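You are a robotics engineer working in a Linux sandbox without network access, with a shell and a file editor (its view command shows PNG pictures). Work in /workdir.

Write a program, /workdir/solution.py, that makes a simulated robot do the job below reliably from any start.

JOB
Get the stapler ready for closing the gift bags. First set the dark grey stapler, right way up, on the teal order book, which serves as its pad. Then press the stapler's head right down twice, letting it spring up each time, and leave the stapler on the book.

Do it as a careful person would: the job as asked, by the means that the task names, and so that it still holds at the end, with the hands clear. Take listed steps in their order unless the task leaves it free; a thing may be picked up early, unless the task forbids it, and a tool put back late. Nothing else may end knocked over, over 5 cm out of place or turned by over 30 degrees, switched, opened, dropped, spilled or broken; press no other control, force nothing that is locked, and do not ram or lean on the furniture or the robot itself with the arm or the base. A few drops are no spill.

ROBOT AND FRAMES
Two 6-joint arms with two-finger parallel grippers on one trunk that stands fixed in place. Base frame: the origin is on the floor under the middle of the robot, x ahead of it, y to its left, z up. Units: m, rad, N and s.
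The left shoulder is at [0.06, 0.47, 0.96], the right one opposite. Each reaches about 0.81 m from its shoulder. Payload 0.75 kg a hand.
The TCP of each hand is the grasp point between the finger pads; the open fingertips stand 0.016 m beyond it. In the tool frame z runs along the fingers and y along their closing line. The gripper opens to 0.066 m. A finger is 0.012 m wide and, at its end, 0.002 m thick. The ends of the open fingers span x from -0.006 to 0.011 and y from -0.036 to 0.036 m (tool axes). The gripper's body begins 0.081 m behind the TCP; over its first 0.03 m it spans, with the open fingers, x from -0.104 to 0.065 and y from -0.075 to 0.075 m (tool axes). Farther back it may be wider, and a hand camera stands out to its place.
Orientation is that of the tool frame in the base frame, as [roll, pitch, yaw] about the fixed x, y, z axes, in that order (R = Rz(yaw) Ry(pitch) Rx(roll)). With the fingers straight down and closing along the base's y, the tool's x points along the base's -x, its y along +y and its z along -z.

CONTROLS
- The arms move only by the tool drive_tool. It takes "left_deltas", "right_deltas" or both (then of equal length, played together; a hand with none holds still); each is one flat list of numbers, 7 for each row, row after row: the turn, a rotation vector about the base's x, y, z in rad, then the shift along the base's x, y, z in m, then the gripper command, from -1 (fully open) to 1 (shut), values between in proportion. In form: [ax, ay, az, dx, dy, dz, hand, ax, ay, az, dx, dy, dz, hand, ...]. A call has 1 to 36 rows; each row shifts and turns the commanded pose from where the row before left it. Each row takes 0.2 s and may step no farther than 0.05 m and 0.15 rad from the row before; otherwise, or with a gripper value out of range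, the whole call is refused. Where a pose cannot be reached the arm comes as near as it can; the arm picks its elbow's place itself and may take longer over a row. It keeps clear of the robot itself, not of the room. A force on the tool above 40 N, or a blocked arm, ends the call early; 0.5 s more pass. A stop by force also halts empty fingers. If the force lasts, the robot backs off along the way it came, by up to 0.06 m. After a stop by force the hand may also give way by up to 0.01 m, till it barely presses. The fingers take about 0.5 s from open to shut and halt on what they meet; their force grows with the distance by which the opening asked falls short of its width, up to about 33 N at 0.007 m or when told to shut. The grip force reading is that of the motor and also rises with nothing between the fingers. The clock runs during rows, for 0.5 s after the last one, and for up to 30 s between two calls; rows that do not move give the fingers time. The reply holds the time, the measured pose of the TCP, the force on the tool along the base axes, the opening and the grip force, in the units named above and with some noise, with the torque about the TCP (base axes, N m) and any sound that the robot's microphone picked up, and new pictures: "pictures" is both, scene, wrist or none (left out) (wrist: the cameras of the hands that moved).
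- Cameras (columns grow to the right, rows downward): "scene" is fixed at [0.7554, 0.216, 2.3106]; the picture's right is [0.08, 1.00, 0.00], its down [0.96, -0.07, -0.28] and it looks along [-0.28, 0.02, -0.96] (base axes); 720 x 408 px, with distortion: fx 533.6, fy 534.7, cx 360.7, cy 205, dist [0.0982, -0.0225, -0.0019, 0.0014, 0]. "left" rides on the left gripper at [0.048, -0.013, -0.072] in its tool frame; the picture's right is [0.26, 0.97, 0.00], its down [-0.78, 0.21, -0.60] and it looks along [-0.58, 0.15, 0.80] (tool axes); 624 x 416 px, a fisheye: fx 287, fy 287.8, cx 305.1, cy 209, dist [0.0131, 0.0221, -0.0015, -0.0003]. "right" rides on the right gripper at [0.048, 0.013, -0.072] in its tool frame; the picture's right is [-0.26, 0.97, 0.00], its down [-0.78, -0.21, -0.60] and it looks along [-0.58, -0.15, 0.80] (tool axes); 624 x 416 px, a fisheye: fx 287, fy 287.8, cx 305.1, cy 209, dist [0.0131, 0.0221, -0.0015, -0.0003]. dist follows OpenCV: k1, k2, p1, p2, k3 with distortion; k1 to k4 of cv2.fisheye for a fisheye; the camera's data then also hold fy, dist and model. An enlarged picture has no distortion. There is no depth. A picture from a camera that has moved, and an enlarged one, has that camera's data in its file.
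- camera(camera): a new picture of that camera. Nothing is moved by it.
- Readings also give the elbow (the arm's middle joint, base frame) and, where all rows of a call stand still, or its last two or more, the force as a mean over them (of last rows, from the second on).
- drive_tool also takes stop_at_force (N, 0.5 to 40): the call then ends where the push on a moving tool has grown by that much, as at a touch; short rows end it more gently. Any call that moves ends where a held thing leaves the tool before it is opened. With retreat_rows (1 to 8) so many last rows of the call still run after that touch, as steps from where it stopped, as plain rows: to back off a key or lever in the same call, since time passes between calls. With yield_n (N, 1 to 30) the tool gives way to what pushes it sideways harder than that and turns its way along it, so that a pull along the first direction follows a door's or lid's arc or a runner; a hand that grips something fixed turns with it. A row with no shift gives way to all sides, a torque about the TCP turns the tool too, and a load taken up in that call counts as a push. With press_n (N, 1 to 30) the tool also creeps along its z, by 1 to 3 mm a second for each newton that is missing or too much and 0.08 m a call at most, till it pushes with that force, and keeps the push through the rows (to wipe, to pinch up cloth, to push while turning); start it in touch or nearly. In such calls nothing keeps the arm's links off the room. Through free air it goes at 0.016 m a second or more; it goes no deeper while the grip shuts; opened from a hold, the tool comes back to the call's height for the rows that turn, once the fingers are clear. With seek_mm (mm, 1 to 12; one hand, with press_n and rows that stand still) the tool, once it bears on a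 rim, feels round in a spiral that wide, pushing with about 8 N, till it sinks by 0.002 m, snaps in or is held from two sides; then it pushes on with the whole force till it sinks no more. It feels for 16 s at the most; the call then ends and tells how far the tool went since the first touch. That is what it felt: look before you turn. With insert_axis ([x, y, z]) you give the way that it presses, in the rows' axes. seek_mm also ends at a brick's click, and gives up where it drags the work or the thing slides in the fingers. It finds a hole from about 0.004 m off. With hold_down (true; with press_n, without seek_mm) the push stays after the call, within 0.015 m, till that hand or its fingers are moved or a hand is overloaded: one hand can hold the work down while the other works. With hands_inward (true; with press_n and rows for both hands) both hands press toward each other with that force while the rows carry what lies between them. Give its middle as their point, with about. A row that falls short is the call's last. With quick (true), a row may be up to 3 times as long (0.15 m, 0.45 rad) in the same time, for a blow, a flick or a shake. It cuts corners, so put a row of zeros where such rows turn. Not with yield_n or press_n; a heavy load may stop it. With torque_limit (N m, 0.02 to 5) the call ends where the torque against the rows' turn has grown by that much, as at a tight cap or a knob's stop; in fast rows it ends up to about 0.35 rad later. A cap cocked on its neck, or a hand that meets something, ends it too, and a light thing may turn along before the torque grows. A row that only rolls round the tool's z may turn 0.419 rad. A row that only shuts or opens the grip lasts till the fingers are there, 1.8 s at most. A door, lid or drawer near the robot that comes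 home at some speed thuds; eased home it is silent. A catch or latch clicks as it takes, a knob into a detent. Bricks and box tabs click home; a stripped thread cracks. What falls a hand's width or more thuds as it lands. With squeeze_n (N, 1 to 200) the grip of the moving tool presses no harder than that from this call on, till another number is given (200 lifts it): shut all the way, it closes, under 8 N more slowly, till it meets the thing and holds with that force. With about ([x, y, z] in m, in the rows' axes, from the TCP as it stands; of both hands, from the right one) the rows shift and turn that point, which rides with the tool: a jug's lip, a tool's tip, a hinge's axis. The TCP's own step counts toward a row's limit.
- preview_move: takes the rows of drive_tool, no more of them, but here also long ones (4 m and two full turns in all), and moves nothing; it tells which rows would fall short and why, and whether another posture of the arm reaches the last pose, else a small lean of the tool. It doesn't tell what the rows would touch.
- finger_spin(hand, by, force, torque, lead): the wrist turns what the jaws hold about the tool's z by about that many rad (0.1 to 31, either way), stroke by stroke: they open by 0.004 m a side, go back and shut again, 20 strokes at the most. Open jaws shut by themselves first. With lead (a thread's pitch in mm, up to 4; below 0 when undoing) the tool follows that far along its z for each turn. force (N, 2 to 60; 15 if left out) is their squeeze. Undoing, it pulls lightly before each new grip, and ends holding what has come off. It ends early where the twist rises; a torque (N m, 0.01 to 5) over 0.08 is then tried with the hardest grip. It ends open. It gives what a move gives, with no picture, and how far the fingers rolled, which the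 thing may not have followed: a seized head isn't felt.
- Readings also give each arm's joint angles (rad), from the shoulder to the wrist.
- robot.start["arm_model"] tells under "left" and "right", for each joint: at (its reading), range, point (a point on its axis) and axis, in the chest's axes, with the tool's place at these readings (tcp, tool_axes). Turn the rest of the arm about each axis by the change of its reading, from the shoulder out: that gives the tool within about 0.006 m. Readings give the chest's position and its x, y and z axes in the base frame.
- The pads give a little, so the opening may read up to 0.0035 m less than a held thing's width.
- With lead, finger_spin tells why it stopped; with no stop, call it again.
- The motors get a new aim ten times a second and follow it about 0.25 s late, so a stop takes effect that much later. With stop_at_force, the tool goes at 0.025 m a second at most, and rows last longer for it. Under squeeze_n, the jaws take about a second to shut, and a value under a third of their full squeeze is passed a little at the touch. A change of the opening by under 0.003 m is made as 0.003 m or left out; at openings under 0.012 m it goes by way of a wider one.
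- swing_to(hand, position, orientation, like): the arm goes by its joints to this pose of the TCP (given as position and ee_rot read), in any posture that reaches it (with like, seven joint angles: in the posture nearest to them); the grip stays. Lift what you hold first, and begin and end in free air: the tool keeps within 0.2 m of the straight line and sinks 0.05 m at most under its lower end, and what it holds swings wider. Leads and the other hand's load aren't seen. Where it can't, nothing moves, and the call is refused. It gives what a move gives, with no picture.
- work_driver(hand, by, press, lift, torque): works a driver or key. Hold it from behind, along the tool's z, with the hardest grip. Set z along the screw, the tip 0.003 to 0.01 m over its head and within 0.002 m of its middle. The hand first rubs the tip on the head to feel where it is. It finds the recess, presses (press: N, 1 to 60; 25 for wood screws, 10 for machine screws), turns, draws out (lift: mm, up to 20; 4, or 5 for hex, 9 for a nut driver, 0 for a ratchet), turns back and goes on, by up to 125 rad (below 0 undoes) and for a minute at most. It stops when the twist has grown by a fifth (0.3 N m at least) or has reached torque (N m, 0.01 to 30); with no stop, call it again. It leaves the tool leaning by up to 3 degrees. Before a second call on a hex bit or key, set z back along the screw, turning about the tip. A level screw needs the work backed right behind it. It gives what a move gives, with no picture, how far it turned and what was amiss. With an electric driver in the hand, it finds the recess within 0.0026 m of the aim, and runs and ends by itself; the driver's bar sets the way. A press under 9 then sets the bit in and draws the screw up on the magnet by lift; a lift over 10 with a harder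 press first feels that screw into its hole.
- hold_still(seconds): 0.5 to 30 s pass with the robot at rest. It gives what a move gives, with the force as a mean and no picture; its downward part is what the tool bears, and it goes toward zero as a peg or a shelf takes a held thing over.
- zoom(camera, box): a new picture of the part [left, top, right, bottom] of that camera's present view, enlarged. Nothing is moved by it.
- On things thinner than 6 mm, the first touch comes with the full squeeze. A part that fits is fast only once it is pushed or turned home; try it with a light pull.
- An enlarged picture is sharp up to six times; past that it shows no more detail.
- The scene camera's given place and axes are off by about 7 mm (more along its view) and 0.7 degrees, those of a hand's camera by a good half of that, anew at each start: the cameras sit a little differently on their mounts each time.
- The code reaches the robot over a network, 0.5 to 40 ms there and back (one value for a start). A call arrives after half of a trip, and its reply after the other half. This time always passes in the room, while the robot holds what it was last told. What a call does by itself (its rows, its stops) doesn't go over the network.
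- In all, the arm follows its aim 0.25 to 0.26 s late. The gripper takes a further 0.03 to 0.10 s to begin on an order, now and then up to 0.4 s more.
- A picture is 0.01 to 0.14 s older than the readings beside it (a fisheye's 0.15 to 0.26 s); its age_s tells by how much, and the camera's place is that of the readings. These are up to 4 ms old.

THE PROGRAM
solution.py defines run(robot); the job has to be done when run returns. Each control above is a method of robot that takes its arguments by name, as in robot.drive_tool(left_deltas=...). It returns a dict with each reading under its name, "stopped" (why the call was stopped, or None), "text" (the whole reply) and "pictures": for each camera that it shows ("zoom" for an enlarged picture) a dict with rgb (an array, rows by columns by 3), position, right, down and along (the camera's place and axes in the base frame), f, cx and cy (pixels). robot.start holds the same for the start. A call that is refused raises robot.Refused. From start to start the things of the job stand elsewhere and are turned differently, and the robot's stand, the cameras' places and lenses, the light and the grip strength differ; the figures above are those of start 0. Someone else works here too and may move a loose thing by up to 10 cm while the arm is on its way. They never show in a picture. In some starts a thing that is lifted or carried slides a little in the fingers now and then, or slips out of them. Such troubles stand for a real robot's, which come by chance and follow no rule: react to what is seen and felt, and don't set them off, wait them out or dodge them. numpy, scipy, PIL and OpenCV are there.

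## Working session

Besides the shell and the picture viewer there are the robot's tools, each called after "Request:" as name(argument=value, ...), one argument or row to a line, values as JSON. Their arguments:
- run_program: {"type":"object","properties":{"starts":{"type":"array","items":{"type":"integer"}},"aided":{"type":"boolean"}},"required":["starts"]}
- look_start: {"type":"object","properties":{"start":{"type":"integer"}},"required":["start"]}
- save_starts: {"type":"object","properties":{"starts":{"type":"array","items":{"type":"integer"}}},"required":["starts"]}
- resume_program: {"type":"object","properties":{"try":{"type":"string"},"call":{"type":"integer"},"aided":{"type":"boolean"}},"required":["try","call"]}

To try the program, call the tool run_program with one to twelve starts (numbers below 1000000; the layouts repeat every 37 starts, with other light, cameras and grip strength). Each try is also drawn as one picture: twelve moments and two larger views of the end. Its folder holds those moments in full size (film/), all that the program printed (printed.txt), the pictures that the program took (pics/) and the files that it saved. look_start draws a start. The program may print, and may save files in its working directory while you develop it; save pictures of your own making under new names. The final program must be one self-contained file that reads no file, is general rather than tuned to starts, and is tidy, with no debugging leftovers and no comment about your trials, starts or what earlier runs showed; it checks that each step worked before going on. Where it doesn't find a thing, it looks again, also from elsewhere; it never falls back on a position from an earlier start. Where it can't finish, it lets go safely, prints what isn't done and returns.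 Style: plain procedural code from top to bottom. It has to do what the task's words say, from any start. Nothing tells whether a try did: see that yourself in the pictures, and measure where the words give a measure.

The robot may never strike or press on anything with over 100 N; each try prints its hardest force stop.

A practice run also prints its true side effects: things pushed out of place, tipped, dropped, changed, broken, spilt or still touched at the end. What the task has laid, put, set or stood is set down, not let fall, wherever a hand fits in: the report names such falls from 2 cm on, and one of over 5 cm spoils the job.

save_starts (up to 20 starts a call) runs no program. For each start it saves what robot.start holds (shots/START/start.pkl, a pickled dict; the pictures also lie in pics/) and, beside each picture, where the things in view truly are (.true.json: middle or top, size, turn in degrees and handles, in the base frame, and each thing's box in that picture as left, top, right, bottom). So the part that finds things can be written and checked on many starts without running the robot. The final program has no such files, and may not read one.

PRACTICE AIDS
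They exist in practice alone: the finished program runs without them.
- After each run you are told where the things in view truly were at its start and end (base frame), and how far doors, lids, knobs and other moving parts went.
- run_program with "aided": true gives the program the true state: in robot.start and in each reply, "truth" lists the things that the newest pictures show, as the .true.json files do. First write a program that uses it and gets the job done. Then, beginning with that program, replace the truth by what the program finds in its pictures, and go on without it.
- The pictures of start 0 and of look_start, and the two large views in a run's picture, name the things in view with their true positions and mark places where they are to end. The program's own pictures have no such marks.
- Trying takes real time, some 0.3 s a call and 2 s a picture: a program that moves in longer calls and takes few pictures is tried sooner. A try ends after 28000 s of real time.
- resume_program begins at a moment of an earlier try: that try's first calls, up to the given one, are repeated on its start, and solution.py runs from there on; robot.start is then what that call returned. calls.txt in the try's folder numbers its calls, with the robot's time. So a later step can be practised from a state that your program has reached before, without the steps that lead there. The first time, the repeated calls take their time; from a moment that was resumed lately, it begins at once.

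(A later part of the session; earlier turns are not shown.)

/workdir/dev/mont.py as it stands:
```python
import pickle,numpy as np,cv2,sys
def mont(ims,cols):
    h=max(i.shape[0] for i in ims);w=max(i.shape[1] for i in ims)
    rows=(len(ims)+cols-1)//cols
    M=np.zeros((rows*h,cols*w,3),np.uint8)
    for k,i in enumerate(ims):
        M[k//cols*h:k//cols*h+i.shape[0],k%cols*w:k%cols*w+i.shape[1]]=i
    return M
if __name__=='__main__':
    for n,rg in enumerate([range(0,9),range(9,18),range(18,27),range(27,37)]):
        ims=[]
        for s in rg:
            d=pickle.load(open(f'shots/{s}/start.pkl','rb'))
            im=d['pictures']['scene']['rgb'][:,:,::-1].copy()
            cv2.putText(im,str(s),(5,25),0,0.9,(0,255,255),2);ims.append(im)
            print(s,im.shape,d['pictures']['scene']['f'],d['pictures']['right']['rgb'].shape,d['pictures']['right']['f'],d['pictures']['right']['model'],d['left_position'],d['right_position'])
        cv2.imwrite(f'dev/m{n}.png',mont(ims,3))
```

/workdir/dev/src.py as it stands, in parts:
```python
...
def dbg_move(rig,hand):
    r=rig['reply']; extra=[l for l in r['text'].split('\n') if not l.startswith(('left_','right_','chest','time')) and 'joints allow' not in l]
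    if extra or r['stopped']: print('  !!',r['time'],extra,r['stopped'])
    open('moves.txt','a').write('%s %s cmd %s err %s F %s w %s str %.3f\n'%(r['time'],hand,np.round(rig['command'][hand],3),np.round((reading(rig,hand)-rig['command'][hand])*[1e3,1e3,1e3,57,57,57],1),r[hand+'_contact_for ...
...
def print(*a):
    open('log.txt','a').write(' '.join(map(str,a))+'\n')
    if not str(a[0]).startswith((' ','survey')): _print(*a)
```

```bash
cd /workdir; grep -n -E " (7[0-7])\.[0-9]" runs/008_start21/calls.txt | cut -c1-200; head -3 runs/008_start21/calls.txt | cut -c1-200; grep -E "^(6[6-9]|7[0-8])\." runs/008_start21/moves.txt
```

```text
71:71 70.0 s camera
72:72 70.7 s drive_tool
73:73 70.7 s camera
74:74 71.5 s drive_tool
75:75 71.5 s camera
76:76 72.2 s drive_tool
77:77 72.2 s camera
78:78 73.0 s drive_tool
79:79 73.0 s camera
80:80 73.7 s drive_tool
81:81 73.7 s camera
82:82 74.6 s drive_tool
83:83 74.6 s camera
84:84 75.3 s drive_tool
85:85 75.3 s camera
86:86 76.3 s drive_tool
87:87 76.3 s camera
88:88 77.7 s drive_tool
1 2.1 s drive_tool
2 4.8 s drive_tool
3 4.8 s camera
67.7 right cmd [ 0.453 -0.14   1.027 -1.69  -0.266 -0.032] err [-2.5 -1.2  0.5 -0.4  1.3  0.1] F [-7.0, -3.8, -0.8] w 0.0 str 0.547
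68.4 right cmd [ 0.453 -0.144  1.015 -1.689 -0.232 -0.063] err [-2.9  0.   0.3 -0.4  1.3  0.1] F [-16.4, -10.2, -6.0] w 0.0 str 0.548
69.2 right cmd [ 0.453 -0.144  1.008 -1.689 -0.232 -0.063] err [-1.9 -0.3  3.4 -0.4  1.3  0.2] F [2.6, 3.0, 6.4] w 0.0 str 0.547
69.9 right cmd [ 0.452 -0.144  1.001 -1.689 -0.232 -0.063] err [-1.6 -0.9  2.  -0.5  1.4  0.1] F [8.6, 5.8, 12.0] w 0.0 str 0.543
70.7 right cmd [ 0.452 -0.143  0.994 -1.689 -0.232 -0.063] err [-0.7 -0.8  6.5 -0.6  1.   0.4] F [11.8, 8.4, 15.9] w 0.0 str 0.541
71.5 right cmd [ 0.451 -0.143  0.987 -1.689 -0.232 -0.063] err [ 0.2 -0.7 12.  -0.7  0.4  0.9] F [10.7, 7.1, 19.1] w 0.0 str 0.538
72.2 right cmd [ 0.45  -0.143  0.98  -1.689 -0.232 -0.063] err [ 1.  -0.3 17.3 -0.8 -0.   1.4] F [11.4, 6.4, 21.0] w 0.0 str 0.535
73.0 right cmd [ 0.449 -0.144  0.973 -1.689 -0.232 -0.063] err [ 1.7  0.2 22.3 -0.8 -0.6  2. ] F [10.5, 7.3, 24.8] w 0.0 str 0.531
73.7 right cmd [ 0.449 -0.144  0.966 -1.689 -0.232 -0.063] err [ 2.7  0.7 26.7 -0.8 -1.1  2.4] F [11.7, 7.0, 27.8] w 0.0 str 0.529
74.6 right cmd [ 0.448 -0.144  0.959 -1.689 -0.232 -0.063] err [ 3.5  0.9 31.1 -0.9 -1.4  2.7] F [13.6, 8.1, 31.4] w 0.0 str 0.526
75.3 right cmd [ 0.448 -0.143  0.952 -1.689 -0.232 -0.063] err [ 4.5  1.1 35.1 -0.9 -1.8  3. ] F [12.5, 7.7, 33.3] w 0.0 str 0.523
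76.3 right cmd [ 0.447 -0.143  0.945 -1.689 -0.232 -0.063] err [ 5.4  1.6 55.6 -0.8 -3.4  4.5] F [-8.9, -6.5, 4.9] w 0.0011 str 0.523
77.7 right cmd [ 0.453 -0.144  1.015 -1.689 -0.232 -0.063] err [-1.5 -1.5 -9.9  0.2  0.9 -0.7] F [-16.8, -10.1, -5.9] w 0.0 str 0.545
78.8 right cmd [ 0.453 -0.144  1.04  -1.689 -0.232 -0.063] err [ -0.9  -1.  -10.5   0.1   0.9  -0.8] F [-16.1, -11.0, -6.7] w 0.0 str 0.557
```

```bash
cd /workdir; sed -i "s/if not l.startswith(('left_','right_','chest','time'))/if not l.startswith(('left_','right_','chest','time','stops so far'))/" dev/src.py; for s in 1 6 21; do echo == $s; grep -v -E "^    push|stops so far|STOP|^(left|right|chest|time|stopped)" runs/008_start$s/log.txt | cut -c1-190; done
```

```text
== 1
  v002 scene teal   2.9   1.3 -10.4   0.7   1.5  -2.6 sh 1.00 n 391 o 1.00 
  v003 scene grey  -2.2   2.0  -5.8   1.1  -0.4  -4.7 sh 1.00 n 206 o 0.80 
survey margin -173.4 ([0.447, 0.094, 0.937], 116.0, 0, 0.92) -0.0 ([0.497, -0.095], 68.0) 6.0
  plan direct 2.55 ('right', (0, np.float64(0.6108652381980153), 0.024)) 6904
  plan relay 2.03 ('left', (0, np.float64(0.3490658503988659), 0)) [0.405      0.075      0.92       4.71238898]
  v004 first        0.6  -5.9   7.4   2.0  -3.2  -0.0 sh 1.00 n 177 o 0.77 
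  v005 again        0.6  -0.1  -1.9  -0.9  -0.3  -0.8 sh 1.00 n 202  
  v006 again        0.0   0.0   0.0   0.0   0.0  -0.0 sh 0.00 n 0  
The stapler was not where it had been seen; looking again.
  v008 scene teal   2.9   1.2 -10.4   0.8   1.5  -2.6 sh 1.00 n 391 o 1.00 
  v009 scene grey   1.7   3.8  -8.9   0.8  -0.3   2.0 sh 1.00 n 179 o 0.93 
survey margin -152.1 ([0.518, 0.038, 0.937], 123.0, 0, 0.92) -0.0 ([0.497, -0.095], 68.0) 19.2
  plan direct 2.09 ('right', (0, np.float64(0.6108652381980153), 0.024)) 6866
  plan relay 3.56 ('right', (0, np.float64(0.6108652381980153), 0.024)) [0.455      0.05       0.92       0.52359878]
  v010 first       -9.1 -13.7  -7.6   1.6   1.7  -2.6 sh 1.00 n 216 o 0.77 
  v011 again        2.4  -1.3  -2.6  -0.3   0.5  -0.5 sh 1.00 n 217  
  v012 again       -1.9   1.1   1.6  -0.4   0.7   0.0 sh 1.00 n 181  
  v013 again       -2.0   1.3   0.6  -0.1  -0.2   0.1 sh 0.83 n 145  
  grasp err [ 1.6  0.2 -0.3 -0.2 -0.2  0.4] [32. 35.  0.]
  v014 held        -1.6  -0.2   3.1  -0.8  -0.3  -0.0 sh 0.58 n 66  ([0.52, 0.038, 0.967], 123.0, 0, 0.949) -0.0 ([0.497, -0.095], 68.0)
  v015 held        -2.9   0.1   0.1   1.2   2.5   0.0 sh 0.55 n 63  ([0.493, -0.09, 0.966], 68.0, 3, 0.945) -0.0 ([0.497, -0.095], 68.0)
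  v015 book        43.5   4.7   1.5   0.1   0.1  -0.3 sh 1.00 n 73  ([0.493, -0.09, 0.966], 68.0, 3, 0.945) -0.0 ([0.497, -0.095], 68.0)
    lower h 22.5 lag -22.4 [17.9, 23.7, 0.6]
    lower h 18.7 lag -21.2 [17.0, 21.6, 1.3]
    lower h 14.0 lag -20.9 [16.6, 21.3, 1.5]
    lower h 11.1 lag -18.8 [15.4, 19.9, 1.9]
    lower h 10.2 lag -14.7 [14.7, 20.3, 3.3]
    lower h 7.3 lag -12.6 [13.5, 17.1, 3.4]
    lower h 5.0 lag -9.9 [14.8, 19.9, 5.2]
    lower h 5.1 lag -4.8 [12.9, 18.8, 8.3]
    lower h 5.2 lag 0.3 [11.5, 16.6, 9.9]
    lower h 5.2 lag 5.3 [9.9, 14.3, 14.3]
    lower h 5.2 lag 10.3 [5.9, 8.9, 13.8]
  v018 scene teal   3.0   1.4 -12.1   0.5   1.1  -2.6 sh 1.00 n 392 o 1.00 
  v019 scene grey   4.3   0.2   0.7   0.5   2.2 176.8 sh 1.00 n 178 o 0.93 
survey margin 16.9 ([0.496, -0.09, 0.946], 68.0, 0, 0.929) -0.0 ([0.497, -0.095], 68.0) 53.9
  v020 first        0.3  -9.4  -2.2  -4.0   1.9  -1.6 sh 0.95 n 214 o 0.87 
  v021 again       -0.2  -1.9  -4.5  -0.2   1.5  -0.1 sh 0.93 n 157  
  v022 again       -0.7  -2.1   0.9  -0.1   0.3   0.5 sh 0.96 n 49  
  press pose right [156. -19. -30.] 0.547102107581444
  v036 again        2.5   2.6   0.5  -0.8  -0.1  -1.0 sh 0.93 n 171  
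  v037 again        0.2  -0.5  -3.7   0.4   0.3   0.2 sh 0.98 n 50  
  press pose right [157. -19. -32.] 0.5473689221729632
  v052 scene teal   3.0   1.2 -12.1   0.6   1.0  -2.6 sh 1.00 n 392 o 1.00 
  v053 scene grey  -0.6  -2.6   0.7   0.6   2.2 176.1 sh 1.00 n 175 o 0.89 
survey margin 17.7 ([0.501, -0.089, 0.946], 67.0, 0, 0.929) -0.0 ([0.497, -0.095], 68.0) 110.6
Done: the stapler stands on the book and its head was pressed twice.
== 6
  v002 scene teal   0.1  -3.1   7.0   0.8   1.2   3.5 sh 1.00 n 392 o 1.00 
  v003 scene grey  -2.6  -1.2   2.1  -0.7  -0.3   0.9 sh 1.00 n 242 o 0.85 
survey margin -174.8 ([0.539, 0.069, 0.937], 141.0, 0, 0.92) -0.0 ([0.49, -0.135], 3.0) 6.2
  plan direct 3.46 ('right', (0, np.float64(0.6108652381980153), 0.024)) 10564
  plan relay 3.55 ('left', (3.141592653589793, np.float64(0.17453292519943295), 0)) [0.3675     0.0375     0.92       1.57079633]
  v004 first       13.6  13.3  11.8   5.4   5.4  -4.2 sh 0.83 n 150 o 0.64 
  v005 again       -7.8   0.8  -6.3  -0.4   0.1  -1.3 sh 0.93 n 192  
  v006 again       -5.0  -1.2  -7.4   0.0  -1.9  -0.3 sh 0.91 n 189  
  v007 again       -3.7  -1.6   0.7  -0.4  -4.3   0.6 sh 1.00 n 210  
  v008 again       -2.2  -0.6   0.6  -0.1   0.6  -0.2 sh 0.68 n 111  
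The stapler was not where it had been seen; looking again.
  v010 scene teal   0.1  -3.1   6.9   0.8   1.2   3.5 sh 1.00 n 392 o 1.00 
  v011 scene grey   3.0  -1.7   2.1  -0.7  -0.2   0.9 sh 1.00 n 242 o 0.87 
survey margin -174.8 ([0.539, 0.069, 0.937], 141.0, 0, 0.92) -0.0 ([0.49, -0.135], 3.0) 25.7
  plan direct 3.46 ('right', (0, np.float64(0.6108652381980153), 0.024)) 10564
  plan relay 3.55 ('left', (3.141592653589793, np.float64(0.17453292519943295), 0)) [0.3675     0.0375     0.92       1.57079633]
  v012 first       12.9  13.0  10.7   5.0   4.4  -4.5 sh 0.83 n 149 o 0.51 
  v013 again       -3.9   1.3  -6.5  -0.1   0.0  -1.1 sh 0.97 n 193  
  v014 again       -7.7  -1.6  -1.2   0.1  -2.1   0.3 sh 0.93 n 189  
  v015 again       -1.1  -1.0 -10.4  -0.1  -1.0   0.3 sh 0.98 n 186  
  v016 again        0.4  -1.0  -0.4  -0.1  -1.1   0.1 sh 0.87 n 156  
  grasp err [ 0.7  2.   0.   0.1 -0.8  0. ] [51. 39.  0.]
  v017 held        -3.7  -3.0   9.6  -5.1  -4.6  -1.2 sh 0.30 n 48  ([0.534, 0.065, 0.976], 141.0, 0, 0.958) -0.0 ([0.49, -0.135], 3.0)
  v018 held        -4.8   1.8  11.0  -1.3  -6.3   2.0 sh 0.42 n 67  ([0.493, -0.138, 0.975], -175.0, 4, 0.952) -0.0 ([0.489, -0.176], -1.0)
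  v018 book        -3.0   1.4   4.9  -0.0  -0.2  -4.4 sh 1.00 n 73  ([0.493, -0.138, 0.975], -175.0, 4, 0.952) -0.0 ([0.489, -0.176], -1.0)
    lower h 25.1 lag -6.0 [18.3, 6.4, 0.3]
    lower h 23.8 lag -2.3 [14.8, 3.9, 2.0]
    lower h 22.0 lag 0.9 [13.1, 4.9, 3.0]
    lower h 19.8 lag 3.7 [11.9, 3.5, 3.2]
    lower h 17.1 lag 6.0 [9.7, 3.5, 3.4]
    lower h 14.7 lag 8.6 [6.7, 1.8, 4.5]
    lower h 10.8 lag 9.7 [5.9, 1.1, 4.5]
    lower h 6.8 lag 10.7 [3.9, 0.8, 5.3]
    lower h 3.8 lag 12.7 [4.0, 1.6, 7.3]
    lower h 0.5 lag 14.4 [5.2, 0.7, 7.5]
    lower h 0.2 lag 19.1 [8.7, 1.2, 13.1]
    lower h -0.0 lag 23.9 [12.8, 2.4, 17.5]
  v021 scene teal   3.2  -2.3   7.1   0.9   0.7  -0.6 sh 0.94 n 367 o 0.94 
  v022 scene grey  -2.0  -3.4   6.2  -1.0   0.2   4.5 sh 1.00 n 189 o 0.99 
survey margin -20.2 ([0.491, -0.137, 0.946], -176.0, 0, 0.929) -0.0 ([0.489, -0.176], -1.0) 67.6
  plan direct 0.18 ('right', (0, np.float64(0.3490658503988659), 0)) 12264
  plan relay 1.04 ('right', (0, np.float64(0.3490658503988659), 0)) [ 0.405      -0.15        0.92        1.57079633]
  v023 first       16.8   7.6   7.4   1.4  -1.7  -4.8 sh 1.00 n 217 o 0.45 
  v024 again       -0.4   0.9   3.4   0.2   0.2  -0.7 sh 1.00 n 192  
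  v025 again       -0.6  -0.3  -3.8   0.4   0.2  -0.2 sh 1.00 n 197  
  v026 again       -0.3  -0.5  -4.2  -0.5  -0.3  -0.2 sh 1.00 n 203  
  v027 again       -1.2   0.4   4.8   0.1  -0.4   0.0 sh 1.00 n 192  
  grasp err [ -0.4   1.  -10.6  -0.1  -0.9   0.6] [94. 19.  1.]
  v028 held        -0.1  -0.0   0.5   0.1  -0.3  -0.1 sh 1.00 n 87  ([0.492, -0.136, 0.97], -176.0, 0, 0.953) -0.0 ([0.489, -0.176], -1.0)
  v029 held         0.2   0.1  -0.1   0.3  -0.1   0.1 sh 1.00 n 87  ([0.49, -0.173, 0.974], 180.0, 1, 0.956) -0.0 ([0.489, -0.176], -1.0)
  v029 book        25.3   0.5   0.2   0.0  -0.4  -0.4 sh 1.00 n 40  ([0.49, -0.173, 0.974], 180.0, 1, 0.956) -0.0 ([0.489, -0.176], -1.0)
    lower h 20.8 lag -9.8 [23.3, 11.3, 1.8]
    lower h 17.5 lag -8.1 [21.7, 10.4, 1.6]
    lower h 13.2 lag -7.4 [21.5, 10.1, 0.7]
    lower h 10.6 lag -5.0 [17.9, 9.6, 2.7]
    lower h 5.5 lag -5.1 [17.6, 9.1, 1.7]
    lower h 3.0 lag -2.6 [16.1, 7.0, 2.6]
    lower h 1.1 lag 0.5 [13.5, 6.4, 3.0]
    lower h -0.4 lag 4.0 [14.7, 7.6, 7.9]
    lower h -1.0 lag 8.4 [16.1, 6.4, 9.6]
    lower h -1.0 lag 13.4 [15.7, 6.0, 12.6]
  v032 scene teal  -0.8  -2.4   6.9   0.8   0.4  -0.6 sh 1.00 n 392 o 1.00 
  v033 scene grey  -1.2  -2.7   8.1  -1.2   0.1  -0.8 sh 1.00 n 171 o 0.92 
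survey margin 19.5 ([0.486, -0.176, 0.946], 179.0, 0, 0.929) -0.0 ([0.489, -0.176], -1.0) 103.4
  v034 first       18.5  20.6  -1.1   3.5  -2.7  -5.1 sh 1.00 n 195 o 0.82 
  v035 again       -3.2   3.4  -0.6  -2.4  -0.6  -0.1 sh 1.00 n 188  
  v036 again       -0.1  -1.2   0.9  -0.3   0.1  -0.1 sh 1.00 n 48  
  press pose right [-91. -12.   7.] 0.5453240299593756
  v046 again        4.2  -0.8   1.1  -0.7  -0.3   0.7 sh 1.00 n 175  
  v047 again        0.3  -0.2  -0.9   0.7  -0.1   0.1 sh 1.00 n 45  
  press pose right [-91. -12.   8.] 0.5480687836115509
  v060 scene teal  -0.5  -2.5   7.0   0.8   0.5  -0.7 sh 1.00 n 391 o 1.00 
  v061 scene grey   0.5  -2.3   7.9  -1.3  -0.1   0.5 sh 1.00 n 173 o 0.91 
survey margin 14.6 ([0.486, -0.171, 0.946], -180.0, 0, 0.929) -0.0 ([0.489, -0.176], -1.0) 149.3
Done: the stapler stands on the book and its head was pressed twice.
== 21
  v002 scene teal   0.9  -1.3   4.6  -0.1  -1.1  -1.4 sh 1.00 n 391 o 1.00 
  v003 scene grey   0.2  -0.3  -4.8  -0.2   0.0   4.3 sh 1.00 n 221 o 0.82 
survey margin -221.8 ([0.566, 0.024, 0.937], -155.0, 0, 0.92) -0.0 ([0.419, -0.192], -21.0) 4.8
  plan direct 5.58 ('right', (0, np.float64(0.6108652381980153), 0)) 10670
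  plan relay 2.02 ('left', (3.141592653589793, np.float64(0.6108652381980153), 0.024)) [ 0.3425     -0.05        0.92        1.57079633]
  v004 first       -2.8   2.6  -5.6   2.5  -1.7   0.2 sh 1.00 n 214 o 0.52 
  v005 again       -2.1   0.1  -5.0   0.4  -0.5  -0.1 sh 1.00 n 197  
  v006 again       -0.7  -3.6   2.8  -0.3   0.3  -0.8 sh 0.09 n 16  
The stapler was not where it had been seen; looking again.
  v008 scene teal   1.0  -1.3   4.7  -0.1  -1.1  -1.4 sh 1.00 n 391 o 1.00 
  v009 scene grey  -5.1   0.8  -6.9  -0.4  -0.4  -2.8 sh 1.00 n 225 o 0.68 
survey margin -157.7 ([0.536, -0.037, 0.937], -162.0, 0, 0.92) -0.0 ([0.419, -0.192], -21.0) 21.5
  plan direct 1.95 ('right', (0, np.float64(0.4886921905584123), 0)) 10584
  plan relay 2.87 ('right', (0, np.float64(0.4886921905584123), 0)) [ 0.3425     -0.05        0.92        1.57079633]
  v010 first        0.0  -4.8  14.6  -0.0  -3.9  -0.5 sh 1.00 n 247 o 0.64 
  v011 again        4.3   0.6  -5.0   1.1  -0.1  -0.8 sh 1.00 n 232  
  v012 again        1.2  -1.0   1.2  -0.0   0.2  -0.2 sh 1.00 n 224  
  v013 again       -6.3  -0.6   0.7   0.3  -0.6  -0.3 sh 0.84 n 161  
  v014 again       -3.4   0.2   3.2  -0.4  -1.9   1.7 sh 0.78 n 149  
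  grasp err [-2.4  5.7 -3.8 -1.2 -1.1  0.1] [106.  36. -14.]
  v015 held        -0.3  -0.3   1.7  -1.7   0.8  -0.7 sh 0.43 n 39  ([0.537, -0.037, 0.967], -163.0, 0, 0.949) -0.0 ([0.419, -0.192], -21.0)
  v016 held        -0.6  -0.8   0.5  -0.7   2.9  -2.0 sh 0.43 n 41  ([0.425, -0.185, 0.981], 160.0, 3, 0.961) -0.0 ([0.419, -0.192], -21.0)
  v016 book       -33.3   7.5  -0.2  -0.2   0.2  -6.6 sh 0.99 n 76  ([0.425, -0.185, 0.981], 160.0, 3, 0.961) -0.0 ([0.419, -0.192], -21.0)
    lower h 24.4 lag -7.7 [8.5, 5.0, 0.6]
    lower h 23.3 lag -3.8 [5.5, 3.4, 2.3]
    lower h 23.0 lag 0.9 [2.4, 0.7, 5.7]
    lower h 20.6 lag 3.5 [0.9, 0.1, 5.6]
    lower h 15.2 lag 3.1 [1.0, 0.4, 4.8]
    lower h 10.0 lag 2.9 [1.0, -0.7, 4.7]
    lower h 5.3 lag 3.2 [0.6, 1.4, 5.2]
    lower h 0.4 lag 3.3 [1.1, 0.0, 6.1]
    lower h -1.6 lag 6.3 [2.6, -0.5, 7.3]
    lower h -4.7 lag 8.2 [2.7, -0.4, 9.2]
    lower h -4.9 lag 13.0 [2.3, -2.8, 11.8]
    lower h -5.1 lag 17.8 [3.4, -2.2, 14.7]
  v019 scene teal  -0.0  -1.1   2.5  -0.2  -0.9  -1.4 sh 1.00 n 391 o 1.00 
  v020 scene grey   5.8  -1.4   2.1  -0.2  -2.5  -3.0 sh 1.00 n 204 o 0.81 
survey margin 12.3 ([0.425, -0.187, 0.946], 158.0, 0, 0.929) -0.0 ([0.419, -0.192], -21.0) 59.0
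  v021 first       -1.5   5.5  -3.3   6.4  -1.3  -0.3 sh 1.00 n 200 o 0.87 
  v022 again       -1.8   2.5   1.5   2.1  -1.2  -0.2 sh 0.88 n 161  
  v023 again       -1.8   1.2  -0.6  -1.4   0.1  -0.2 sh 0.94 n 50  
  press pose right [-96.  -7.   3.] 0.5480294079858343
  v034 again        6.2  -0.5   2.5   2.3  -0.9   1.6 sh 0.91 n 174  
  v035 again        0.4  -1.8  -1.3  -1.7  -0.0  -0.9 sh 0.91 n 48  
  press pose right [-95.  -9.   2.] 0.5475259582071871
  v047 scene teal   0.0  -1.1   2.5  -0.2  -0.9  -1.4 sh 0.99 n 390 o 0.99 
  v048 scene grey   6.4  -0.3   2.0  -0.4  -2.3  -2.6 sh 1.00 n 203 o 0.92 
survey margin 6.6 ([0.428, -0.182, 0.946], 158.0, 0, 0.929) -0.0 ([0.419, -0.192], -21.0) 100.1
Done: the stapler stands on the book and its head was pressed twice.
```

```bash
cd /workdir; cat > solution.py <<'E'
def run(robot):
    r=robot.start; print(r['time'],r['right_position'],r['right_contact_force'])
    r=robot.drive_tool(right_deltas=[0,0,0,-0.003,0.0,-0.035,1.0],pictures='none')
    print(r['time'],r['right_position'],r['right_contact_force'],r['stopped'],[l for l in r['text'].split('\n') if not l.startswith(('left_','right_','chest'))])
    r=robot.hold_still(seconds=0.5)
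    print(r['time'],r['right_position'],r['right_contact_force'])
    r=robot.drive_tool(right_deltas=[0,0,0,0,0.0,0.012,1.0]*5,pictures='none')
    print(r['time'],r['right_position'],r['right_contact_force'])
E
```

```text
(no output)
```

Request:
resume_program(
  try="008_start21",
  call=80,
)

```text
start 21: the program ran to its end; ended at 77 s after 3 calls; force stops 1, the hardest at 48 N; side effects: none; picture: runs/009_start21/film.png
truly, at the start (base frame, m): dark grey stapler middle [0.566, 0.024, 0.937], turned -155.0 degrees; teal order book middle [0.419, -0.192, 0.924], turned -21.0 degrees; stapler head middle [0.564, 0.028, 0.952], turned to -0.0 degrees (shut 0.0, open 8.0); folded wrapping sheet middle [0.623, 0.61, 0.923], its own corners [[0.382, 0.638, 0.922], [0.38, 0.693, 0.921], [0.86, 0.707, 0.922], [0.862, 0.651, 0.922]], 47% lying open; wrapping paper sheet middle [0.606, 0.563, 0.92], its own corners [[0.404, 0.849, 0.92], [0.333, 0.344, 0.923], [0.808, 0.277, 0.92], [0.879, 0.782, 0.92]], 100% lying open; toy car middle [0.63, -0.27, 0.951], turned -70.0 degrees; pack of cards middle [0.64, -0.15, 0.929], turned -98.0 degrees; wrapping paper sheet middle [0.659, 0.558, 0.92], its own corners [[0.472, 0.896, 0.923], [0.372, 0.299, 0.92], [0.846, 0.22, 0.92], [0.945, 0.817, 0.92]], 100% lying open; wrapping paper sheet middle [0.635, 0.494, 0.921], its own corners [[0.383, 0.795, 0.92], [0.407, 0.176, 0.925], [0.886, 0.194, 0.92], [0.863, 0.813, 0.921]], 100% lying open; wrapping paper sheet middle [0.625, 0.462, 0.921], its own corners [[0.375, 0.764, 0.92], [0.396, 0.144, 0.92], [0.875, 0.16, 0.92], [0.855, 0.78, 0.921]], 100% lying open
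truly, at the end (base frame, m): dark grey stapler middle [0.428, -0.183, 0.946], turned 158.0 degrees; teal order book middle [0.419, -0.192, 0.924], turned -21.0 degrees; stapler head middle [0.43, -0.179, 0.961], turned to -0.0 degrees (shut 0.0, open 8.0); pack of cards middle [0.64, -0.15, 0.929], turned -98.0 degrees; toy car middle [0.63, -0.27, 0.951], turned -70.0 degrees; gift card middle [0.75, -0.1, 0.92], turned -86.0 degrees; gift card middle [0.75, -0.245, 0.92], turned -93.0 degrees; wrapping paper sheet middle [0.606, 0.563, 0.92], its own corners [[0.404, 0.849, 0.92], [0.333, 0.344, 0.923], [0.808, 0.277, 0.92], [0.879, 0.782, 0.92]], 100% lying open; wrapping paper sheet middle [0.625, 0.462, 0.921], its own corners [[0.375, 0.764, 0.92], [0.396, 0.144, 0.92], [0.875, 0.16, 0.92], [0.855, 0.78, 0.921]], 100% lying open; folded wrapping sheet middle [0.623, 0.61, 0.923], its own corners [[0.382, 0.638, 0.922], [0.38, 0.693, 0.921], [0.86, 0.707, 0.922], [0.862, 0.651, 0.922]], 47% lying open; wrapping paper sheet middle [0.635, 0.494, 0.921], its own corners [[0.383, 0.795, 0.92], [0.407, 0.176, 0.925], [0.886, 0.194, 0.92], [0.863, 0.813, 0.921]], 100% lying open; ink pad middle [0.88, -0.26, 0.928], turned -90.0 degrees; wrapping paper sheet middle [0.659, 0.558, 0.92], its own corners [[0.472, 0.896, 0.923], [0.372, 0.299, 0.92], [0.846, 0.22, 0.92], [0.945, 0.817, 0.92]], 100% lying open
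truly, parts that move: stapler head turns from 0 (shut) to 8 (open) degrees: -0 at the start, -0 to 5.1 on the way, -0 at the end
73.7 [0.4516, -0.143, 0.9927] [11.0, 7.2, 28.2]
74.7 [0.4526, -0.1417, 1.0008] [-7.2, -5.5, 5.3] stopped in row 1 (right hand): the force on the tool passed its limit at 48 N (the readings are from after the stop); the commanded pose is now the measured one ['time: 74.7', "right joints allow a turn about the tool's z of: [0.698, -5.236]", 'stops so far: 1, the hardest at 48 N', 'stopped in row 1 (right hand): the force on the tool passed its limit at 48 N (the readings are from after the stop); the commanded pose is now the measured one']
75.7 [0.4525, -0.1418, 1.0012] [-9.1, -6.6, 5.0]
77.2 [0.4519, -0.1427, 1.0506] [-16.1, -11.7, -7.8]
```

```bash
cd /workdir; cat > solution.py <<'E'
def run(robot):
    r=robot.start; print(r['time'],r['right_position'],r['right_contact_force'])
    r=robot.drive_tool(right_deltas=[0,0,0,0,0.0,-0.003,1.0]*3+[0,0,0,0,0,0,1.0]*2+[0,0,0,0,0.0,0.012,1.0]*6,pictures='none')
    print(r['time'],r['right_position'],r['right_contact_force'],r['stopped'])
E
```

```text
(no output)
```

Request:
resume_program(
  try="008_start21",
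  call=80,
)

```text
start 21: the program ran to its end; ended at 76 s after 1 calls; force stops 0; side effects: none; picture: runs/010_start21/film.png
truly, at the start (base frame, m): dark grey stapler middle [0.566, 0.024, 0.937], turned -155.0 degrees; teal order book middle [0.419, -0.192, 0.924], turned -21.0 degrees; stapler head middle [0.564, 0.028, 0.952], turned to -0.0 degrees (shut 0.0, open 8.0); folded wrapping sheet middle [0.623, 0.61, 0.923], its own corners [[0.382, 0.638, 0.922], [0.38, 0.693, 0.921], [0.86, 0.707, 0.922], [0.862, 0.651, 0.922]], 47% lying open; wrapping paper sheet middle [0.606, 0.563, 0.92], its own corners [[0.404, 0.849, 0.92], [0.333, 0.344, 0.923], [0.808, 0.277, 0.92], [0.879, 0.782, 0.92]], 100% lying open; toy car middle [0.63, -0.27, 0.951], turned -70.0 degrees; pack of cards middle [0.64, -0.15, 0.929], turned -98.0 degrees; wrapping paper sheet middle [0.659, 0.558, 0.92], its own corners [[0.472, 0.896, 0.923], [0.372, 0.299, 0.92], [0.846, 0.22, 0.92], [0.945, 0.817, 0.92]], 100% lying open; wrapping paper sheet middle [0.635, 0.494, 0.921], its own corners [[0.383, 0.795, 0.92], [0.407, 0.176, 0.925], [0.886, 0.194, 0.92], [0.863, 0.813, 0.921]], 100% lying open; wrapping paper sheet middle [0.625, 0.462, 0.921], its own corners [[0.375, 0.764, 0.92], [0.396, 0.144, 0.92], [0.875, 0.16, 0.92], [0.855, 0.78, 0.921]], 100% lying open
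truly, at the end (base frame, m): dark grey stapler middle [0.424, -0.188, 0.946], turned 158.0 degrees; teal order book middle [0.419, -0.192, 0.924], turned -21.0 degrees; stapler head middle [0.426, -0.184, 0.961], turned to -0.0 degrees (shut 0.0, open 8.0); pack of cards middle [0.64, -0.15, 0.929], turned -98.0 degrees; toy car middle [0.63, -0.27, 0.951], turned -70.0 degrees; gift card middle [0.75, -0.1, 0.92], turned -86.0 degrees; gift card middle [0.75, -0.245, 0.92], turned -93.0 degrees; coin middle [0.776, 0.02, 0.921], turned -10.0 degrees; top counter unit drawer middle [0.599, -0.1, 0.658], slid to 0.0 (shut 0.0, open 0.455); wrapping paper sheet middle [0.606, 0.563, 0.92], its own corners [[0.404, 0.849, 0.92], [0.333, 0.344, 0.923], [0.808, 0.277, 0.92], [0.879, 0.782, 0.92]], 100% lying open; wrapping paper sheet middle [0.625, 0.462, 0.921], its own corners [[0.375, 0.764, 0.92], [0.396, 0.144, 0.92], [0.875, 0.16, 0.92], [0.855, 0.78, 0.921]], 100% lying open; coin middle [0.8, 0.06, 0.921], turned -90.0 degrees; folded wrapping sheet middle [0.623, 0.61, 0.923], its own corners [[0.382, 0.638, 0.922], [0.38, 0.693, 0.921], [0.86, 0.707, 0.922], [0.862, 0.651, 0.922]], 47% lying open; wrapping paper sheet middle [0.635, 0.494, 0.921], its own corners [[0.383, 0.795, 0.92], [0.407, 0.176, 0.925], [0.886, 0.194, 0.92], [0.863, 0.813, 0.921]], 100% lying open; coin middle [0.815, 0.04, 0.921], turned -50.0 degrees; wrapping paper sheet middle [0.659, 0.558, 0.92], its own corners [[0.472, 0.896, 0.923], [0.372, 0.299, 0.92], [0.846, 0.22, 0.92], [0.945, 0.817, 0.92]], 100% lying open
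truly, parts that move: stapler head turns from 0 (shut) to 8 (open) degrees: -0 at the start, -0 to 5.1 on the way, -0 at the end; top counter unit drawer slides from 0 (shut) to 455 (open) mm: 0 at the start, 0 to 0 on the way, 0 at the end
73.7 [0.4516, -0.143, 0.9927] [11.0, 7.2, 28.2]
76.4 [0.4479, -0.1466, 1.0284] [-15.2, -11.8, -7.6] None
```

```bash
cd /workdir; cat > dev/pl2.py <<'E'
import sys,re,numpy as np
for r in sys.argv[1:]:
    print('==',r); cur=[]
    def flush():
        if cur: print('   ',' '.join(cur))
        cur.clear()
    for l in open(r+'/log.txt'):
        if l.startswith('    push'):
            m=re.match(r'\s+push \[(.*?)\] lag (\S+) (\[.*?\]) (.*)',l)
            t=re.match(r'\(\[(.*?)\], (\S+), .*?\) (\S+)',m.group(4)); F=eval(m.group(3))
            cur.append('%s:%.0f/%.0f'%(t and t.group(3),F[2],np.hypot(*F[:2])))
        elif 'press pose' in l: flush(); print(l.rstrip()[:60])
        elif l.startswith('  !!') and 'passed its' in l: cur.append('STOP')
    flush()
E
python3 dev/pl2.py runs/008_start34 runs/008_start6 runs/008_start8; grep -h "!!" runs/008_start6/log.txt | grep -v "\['stops so far: [0-9], the hardest at 40 N'\]" | cut -c1-300;  grep -E "^(2[5-9]|3[0-9]|4[0-9])\." runs/008_start6/moves.txt
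```

```text
== runs/008_start34
  press pose left [-18.  11.  -6.] 0.5520859675050752
    -0.0:7/7 0.0:14/12 1.8:19/14 2.8:21/13 3.8:23/11 5.1:26/10 6.4:29/13 7.4:32/15 8.0:37/13 STOP 1.2:3/7
  press pose left [-18.   8.  -6.] 0.5517839076325425
    -0.0:6/5 -0.0:7/5 1.6:17/16 2.6:19/16 3.7:22/13 4.8:26/9 6.0:28/11 7.5:30/12 8.0:35/12 STOP 1.7:4/10
== runs/008_start6
    STOP STOP
  press pose right [-91. -12.   7.] 0.5453240299593756
    -0.0:8/6 -0.0:7/7 1.4:16/15 2.3:18/14 3.1:21/14 4.1:23/13 5.1:25/13 6.4:29/14 7.7:32/13
  press pose right [-91. -12.   8.] 0.5480687836115509
    -0.0:8/6 -0.0:6/10 1.0:15/17 1.9:18/16 2.5:20/18 3.3:22/17 4.1:24/17 5.4:27/17 6.5:30/17 8.0:33/16 STOP 1.2:7/8
== runs/008_start8
  press pose left [-4. 14. -7.] 0.5503136416829281
    -0.0:7/5 0.0:15/11 1.7:20/16 2.7:20/14 3.5:24/13 4.6:27/11 5.8:29/12 7.2:33/14 8.0:36/14 STOP 1.4:8/3
  press pose left [-3. 12. -6.] 0.5498532462801423
    -0.0:8/5 -0.0:12/12 1.1:17/17 2.0:18/17 2.8:21/16 3.6:23/11 4.7:26/11 5.9:28/11 7.4:33/13 8.0:36/14 STOP 1.7:5/8
  !! 41.5 ['stops so far: 1, the hardest at 40 N', 'stopped in row 1 (right hand): the force on the tool passed its limit at 40 N (the readings are from after the stop); the commanded pose is now the measured one'] stopped in row 1 (right hand): the force on the tool passed its limit at 40 N (the re
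  !! 43.3 ['stops so far: 2, the hardest at 40 N', 'stopped in row 3 (right hand): the force on the tool passed its limit at 40 N (the readings are from after the stop); the commanded pose is now the measured one'] stopped in row 3 (right hand): the force on the tool passed its limit at 40 N (the re
  !! 140.5 ['stops so far: 3, the hardest at 40 N', 'stopped in row 1 (right hand): the force on the tool passed its limit at 40 N (the readings are from after the stop); the commanded pose is now the measured one'] stopped in row 1 (right hand): the force on the tool passed its limit at 40 N (the r
25.7 right cmd [ 0.27 -0.51  1.13  0.    0.    0.  ] err [ 1.6  1.9 -1.4 -0.1 -0.9  1.2] F [2.5, 0.2, -7.1] w 0.066 str 0.429
31.1 right cmd [ 0.486 -0.018  1.036  0.888  0.611  0.   ] err [-3.4 -3.1 -5.4  0.3 -0.9  0.7] F [-17.3, -17.1, -6.7] w 0.066 str 0.557
32.7 right cmd [0.511 0.033 1.023 0.807 0.634 0.078] err [-1.8 -1.9 -5.   0.7 -0.6  0.6] F [-21.5, -23.8, -10.0] w 0.066 str 0.598
33.7 right cmd [0.516 0.045 0.989 0.779 0.629 0.11 ] err [ 0.3 -2.3  0.8  0.8  0.1  0.4] F [5.6, 4.6, 7.2] w 0.066 str 0.599
34.5 right cmd [0.515 0.046 0.983 0.778 0.617 0.114] err [ 0.3 -2.4 -5.1  0.3 -0.4  0.6] F [-6.8, -8.8, 0.1] w 0.066 str 0.598
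35.4 right cmd [0.514 0.045 0.989 0.786 0.626 0.11 ] err [-0.4 -1.5 -5.3  0.3 -0.8  0.8] F [-8.0, -7.7, 0.3] w 0.066 str 0.600
36.4 right cmd [0.526 0.055 0.966 0.794 0.669 0.078] err [-1.5 -3.5 -4.3  0.3 -0.9  1. ] F [-13.9, -15.0, -1.8] w 0.066 str 0.598
37.2 right cmd [0.529 0.058 0.954 0.797 0.688 0.071] err [-0.1 -2.3 -5.1  0.5 -0.6  0.9] F [10.1, 9.8, 4.9] w 0.066 str 0.597
39.0 right cmd [0.529 0.058 0.954 0.797 0.688 0.071] err [ -0.2  -2.1 -11.    0.5  -0.9   0.8] F [-0.3, -0.6, 1.0] w 0.0372 str 0.596
39.9 right cmd [0.524 0.053 0.988 0.797 0.688 0.071] err [ -0.6  -2.  -31.9   0.4  -2.8   0.7] F [-10.2, -11.9, -11.0] w 0.0372 str 0.598
40.6 right cmd [0.526 0.054 1.002 0.8   0.722 0.073] err [ -1.8  -2.  -39.8   0.3  -4.    0.5] F [-5.0, -5.8, -9.2] w 0.0372 str 0.599
41.5 right cmd [0.527 0.054 1.002 0.8   0.733 0.076] err [ -1.4   0.1 -40.1   0.3  -3.6   0.5] F [4.9, 4.7, 0.2] w 0.0372 str 0.598
42.3 right cmd [0.526 0.052 0.977 0.806 0.673 0.085] err [-1.2 -0.4  4.8  0.1 -0.1 -0.1] F [-23.7, -24.7, -8.2] w 0.0372 str 0.601
43.3 right cmd [0.52  0.011 0.976 0.955 0.673 0.085] err [  2.6  30.2 -28.2  -6.3  -2.8  -0.2] F [-25.2, -26.5, -8.9] w 0.0374 str 0.592
44.9 right cmd [ 0.513 -0.031  0.98   1.105  0.672  0.084] err [  3.    3.9 -22.1  -0.2  -1.6   0.9] F [21.9, 19.5, -1.9] w 0.0374 str 0.553
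46.0 right cmd [ 0.505 -0.076  1.001  1.256  0.701  0.068] err [  4.2   4.6 -16.7  -0.   -0.8   1.5] F [21.3, 13.6, -1.5] w 0.0374 str 0.535
47.1 right cmd [ 0.498 -0.118  0.995  1.402  0.687  0.058] err [  3.8   4.1 -14.3   0.1  -0.7   1.8] F [20.5, 11.4, -2.9] w 0.0374 str 0.523
48.3 right cmd [ 0.493 -0.159  0.991  1.55   0.684  0.053] err [  4.3   3.4 -11.1   0.2  -0.1   2. ] F [20.3, 10.5, -0.9] w 0.0374 str 0.517
49.2 right cmd [ 0.492 -0.158  0.988  1.547  0.675  0.049] err [ 3.6  1.9 -8.9  0.5  0.3  2.4] F [16.1, 6.2, -2.7] w 0.0374 str 0.516
49.9 right cmd [ 0.493 -0.157  0.983  1.547  0.675  0.049] err [ 2.7  1.  -6.   0.5  0.1  2.4] F [18.3, 6.4, 0.3] w 0.0374 str 0.515
```

```bash
cd /workdir; python3 dev/ov.py 2 008_start1 14 15 008_start6 17 18 008_start21 15 14
```

```text
(no output)
```

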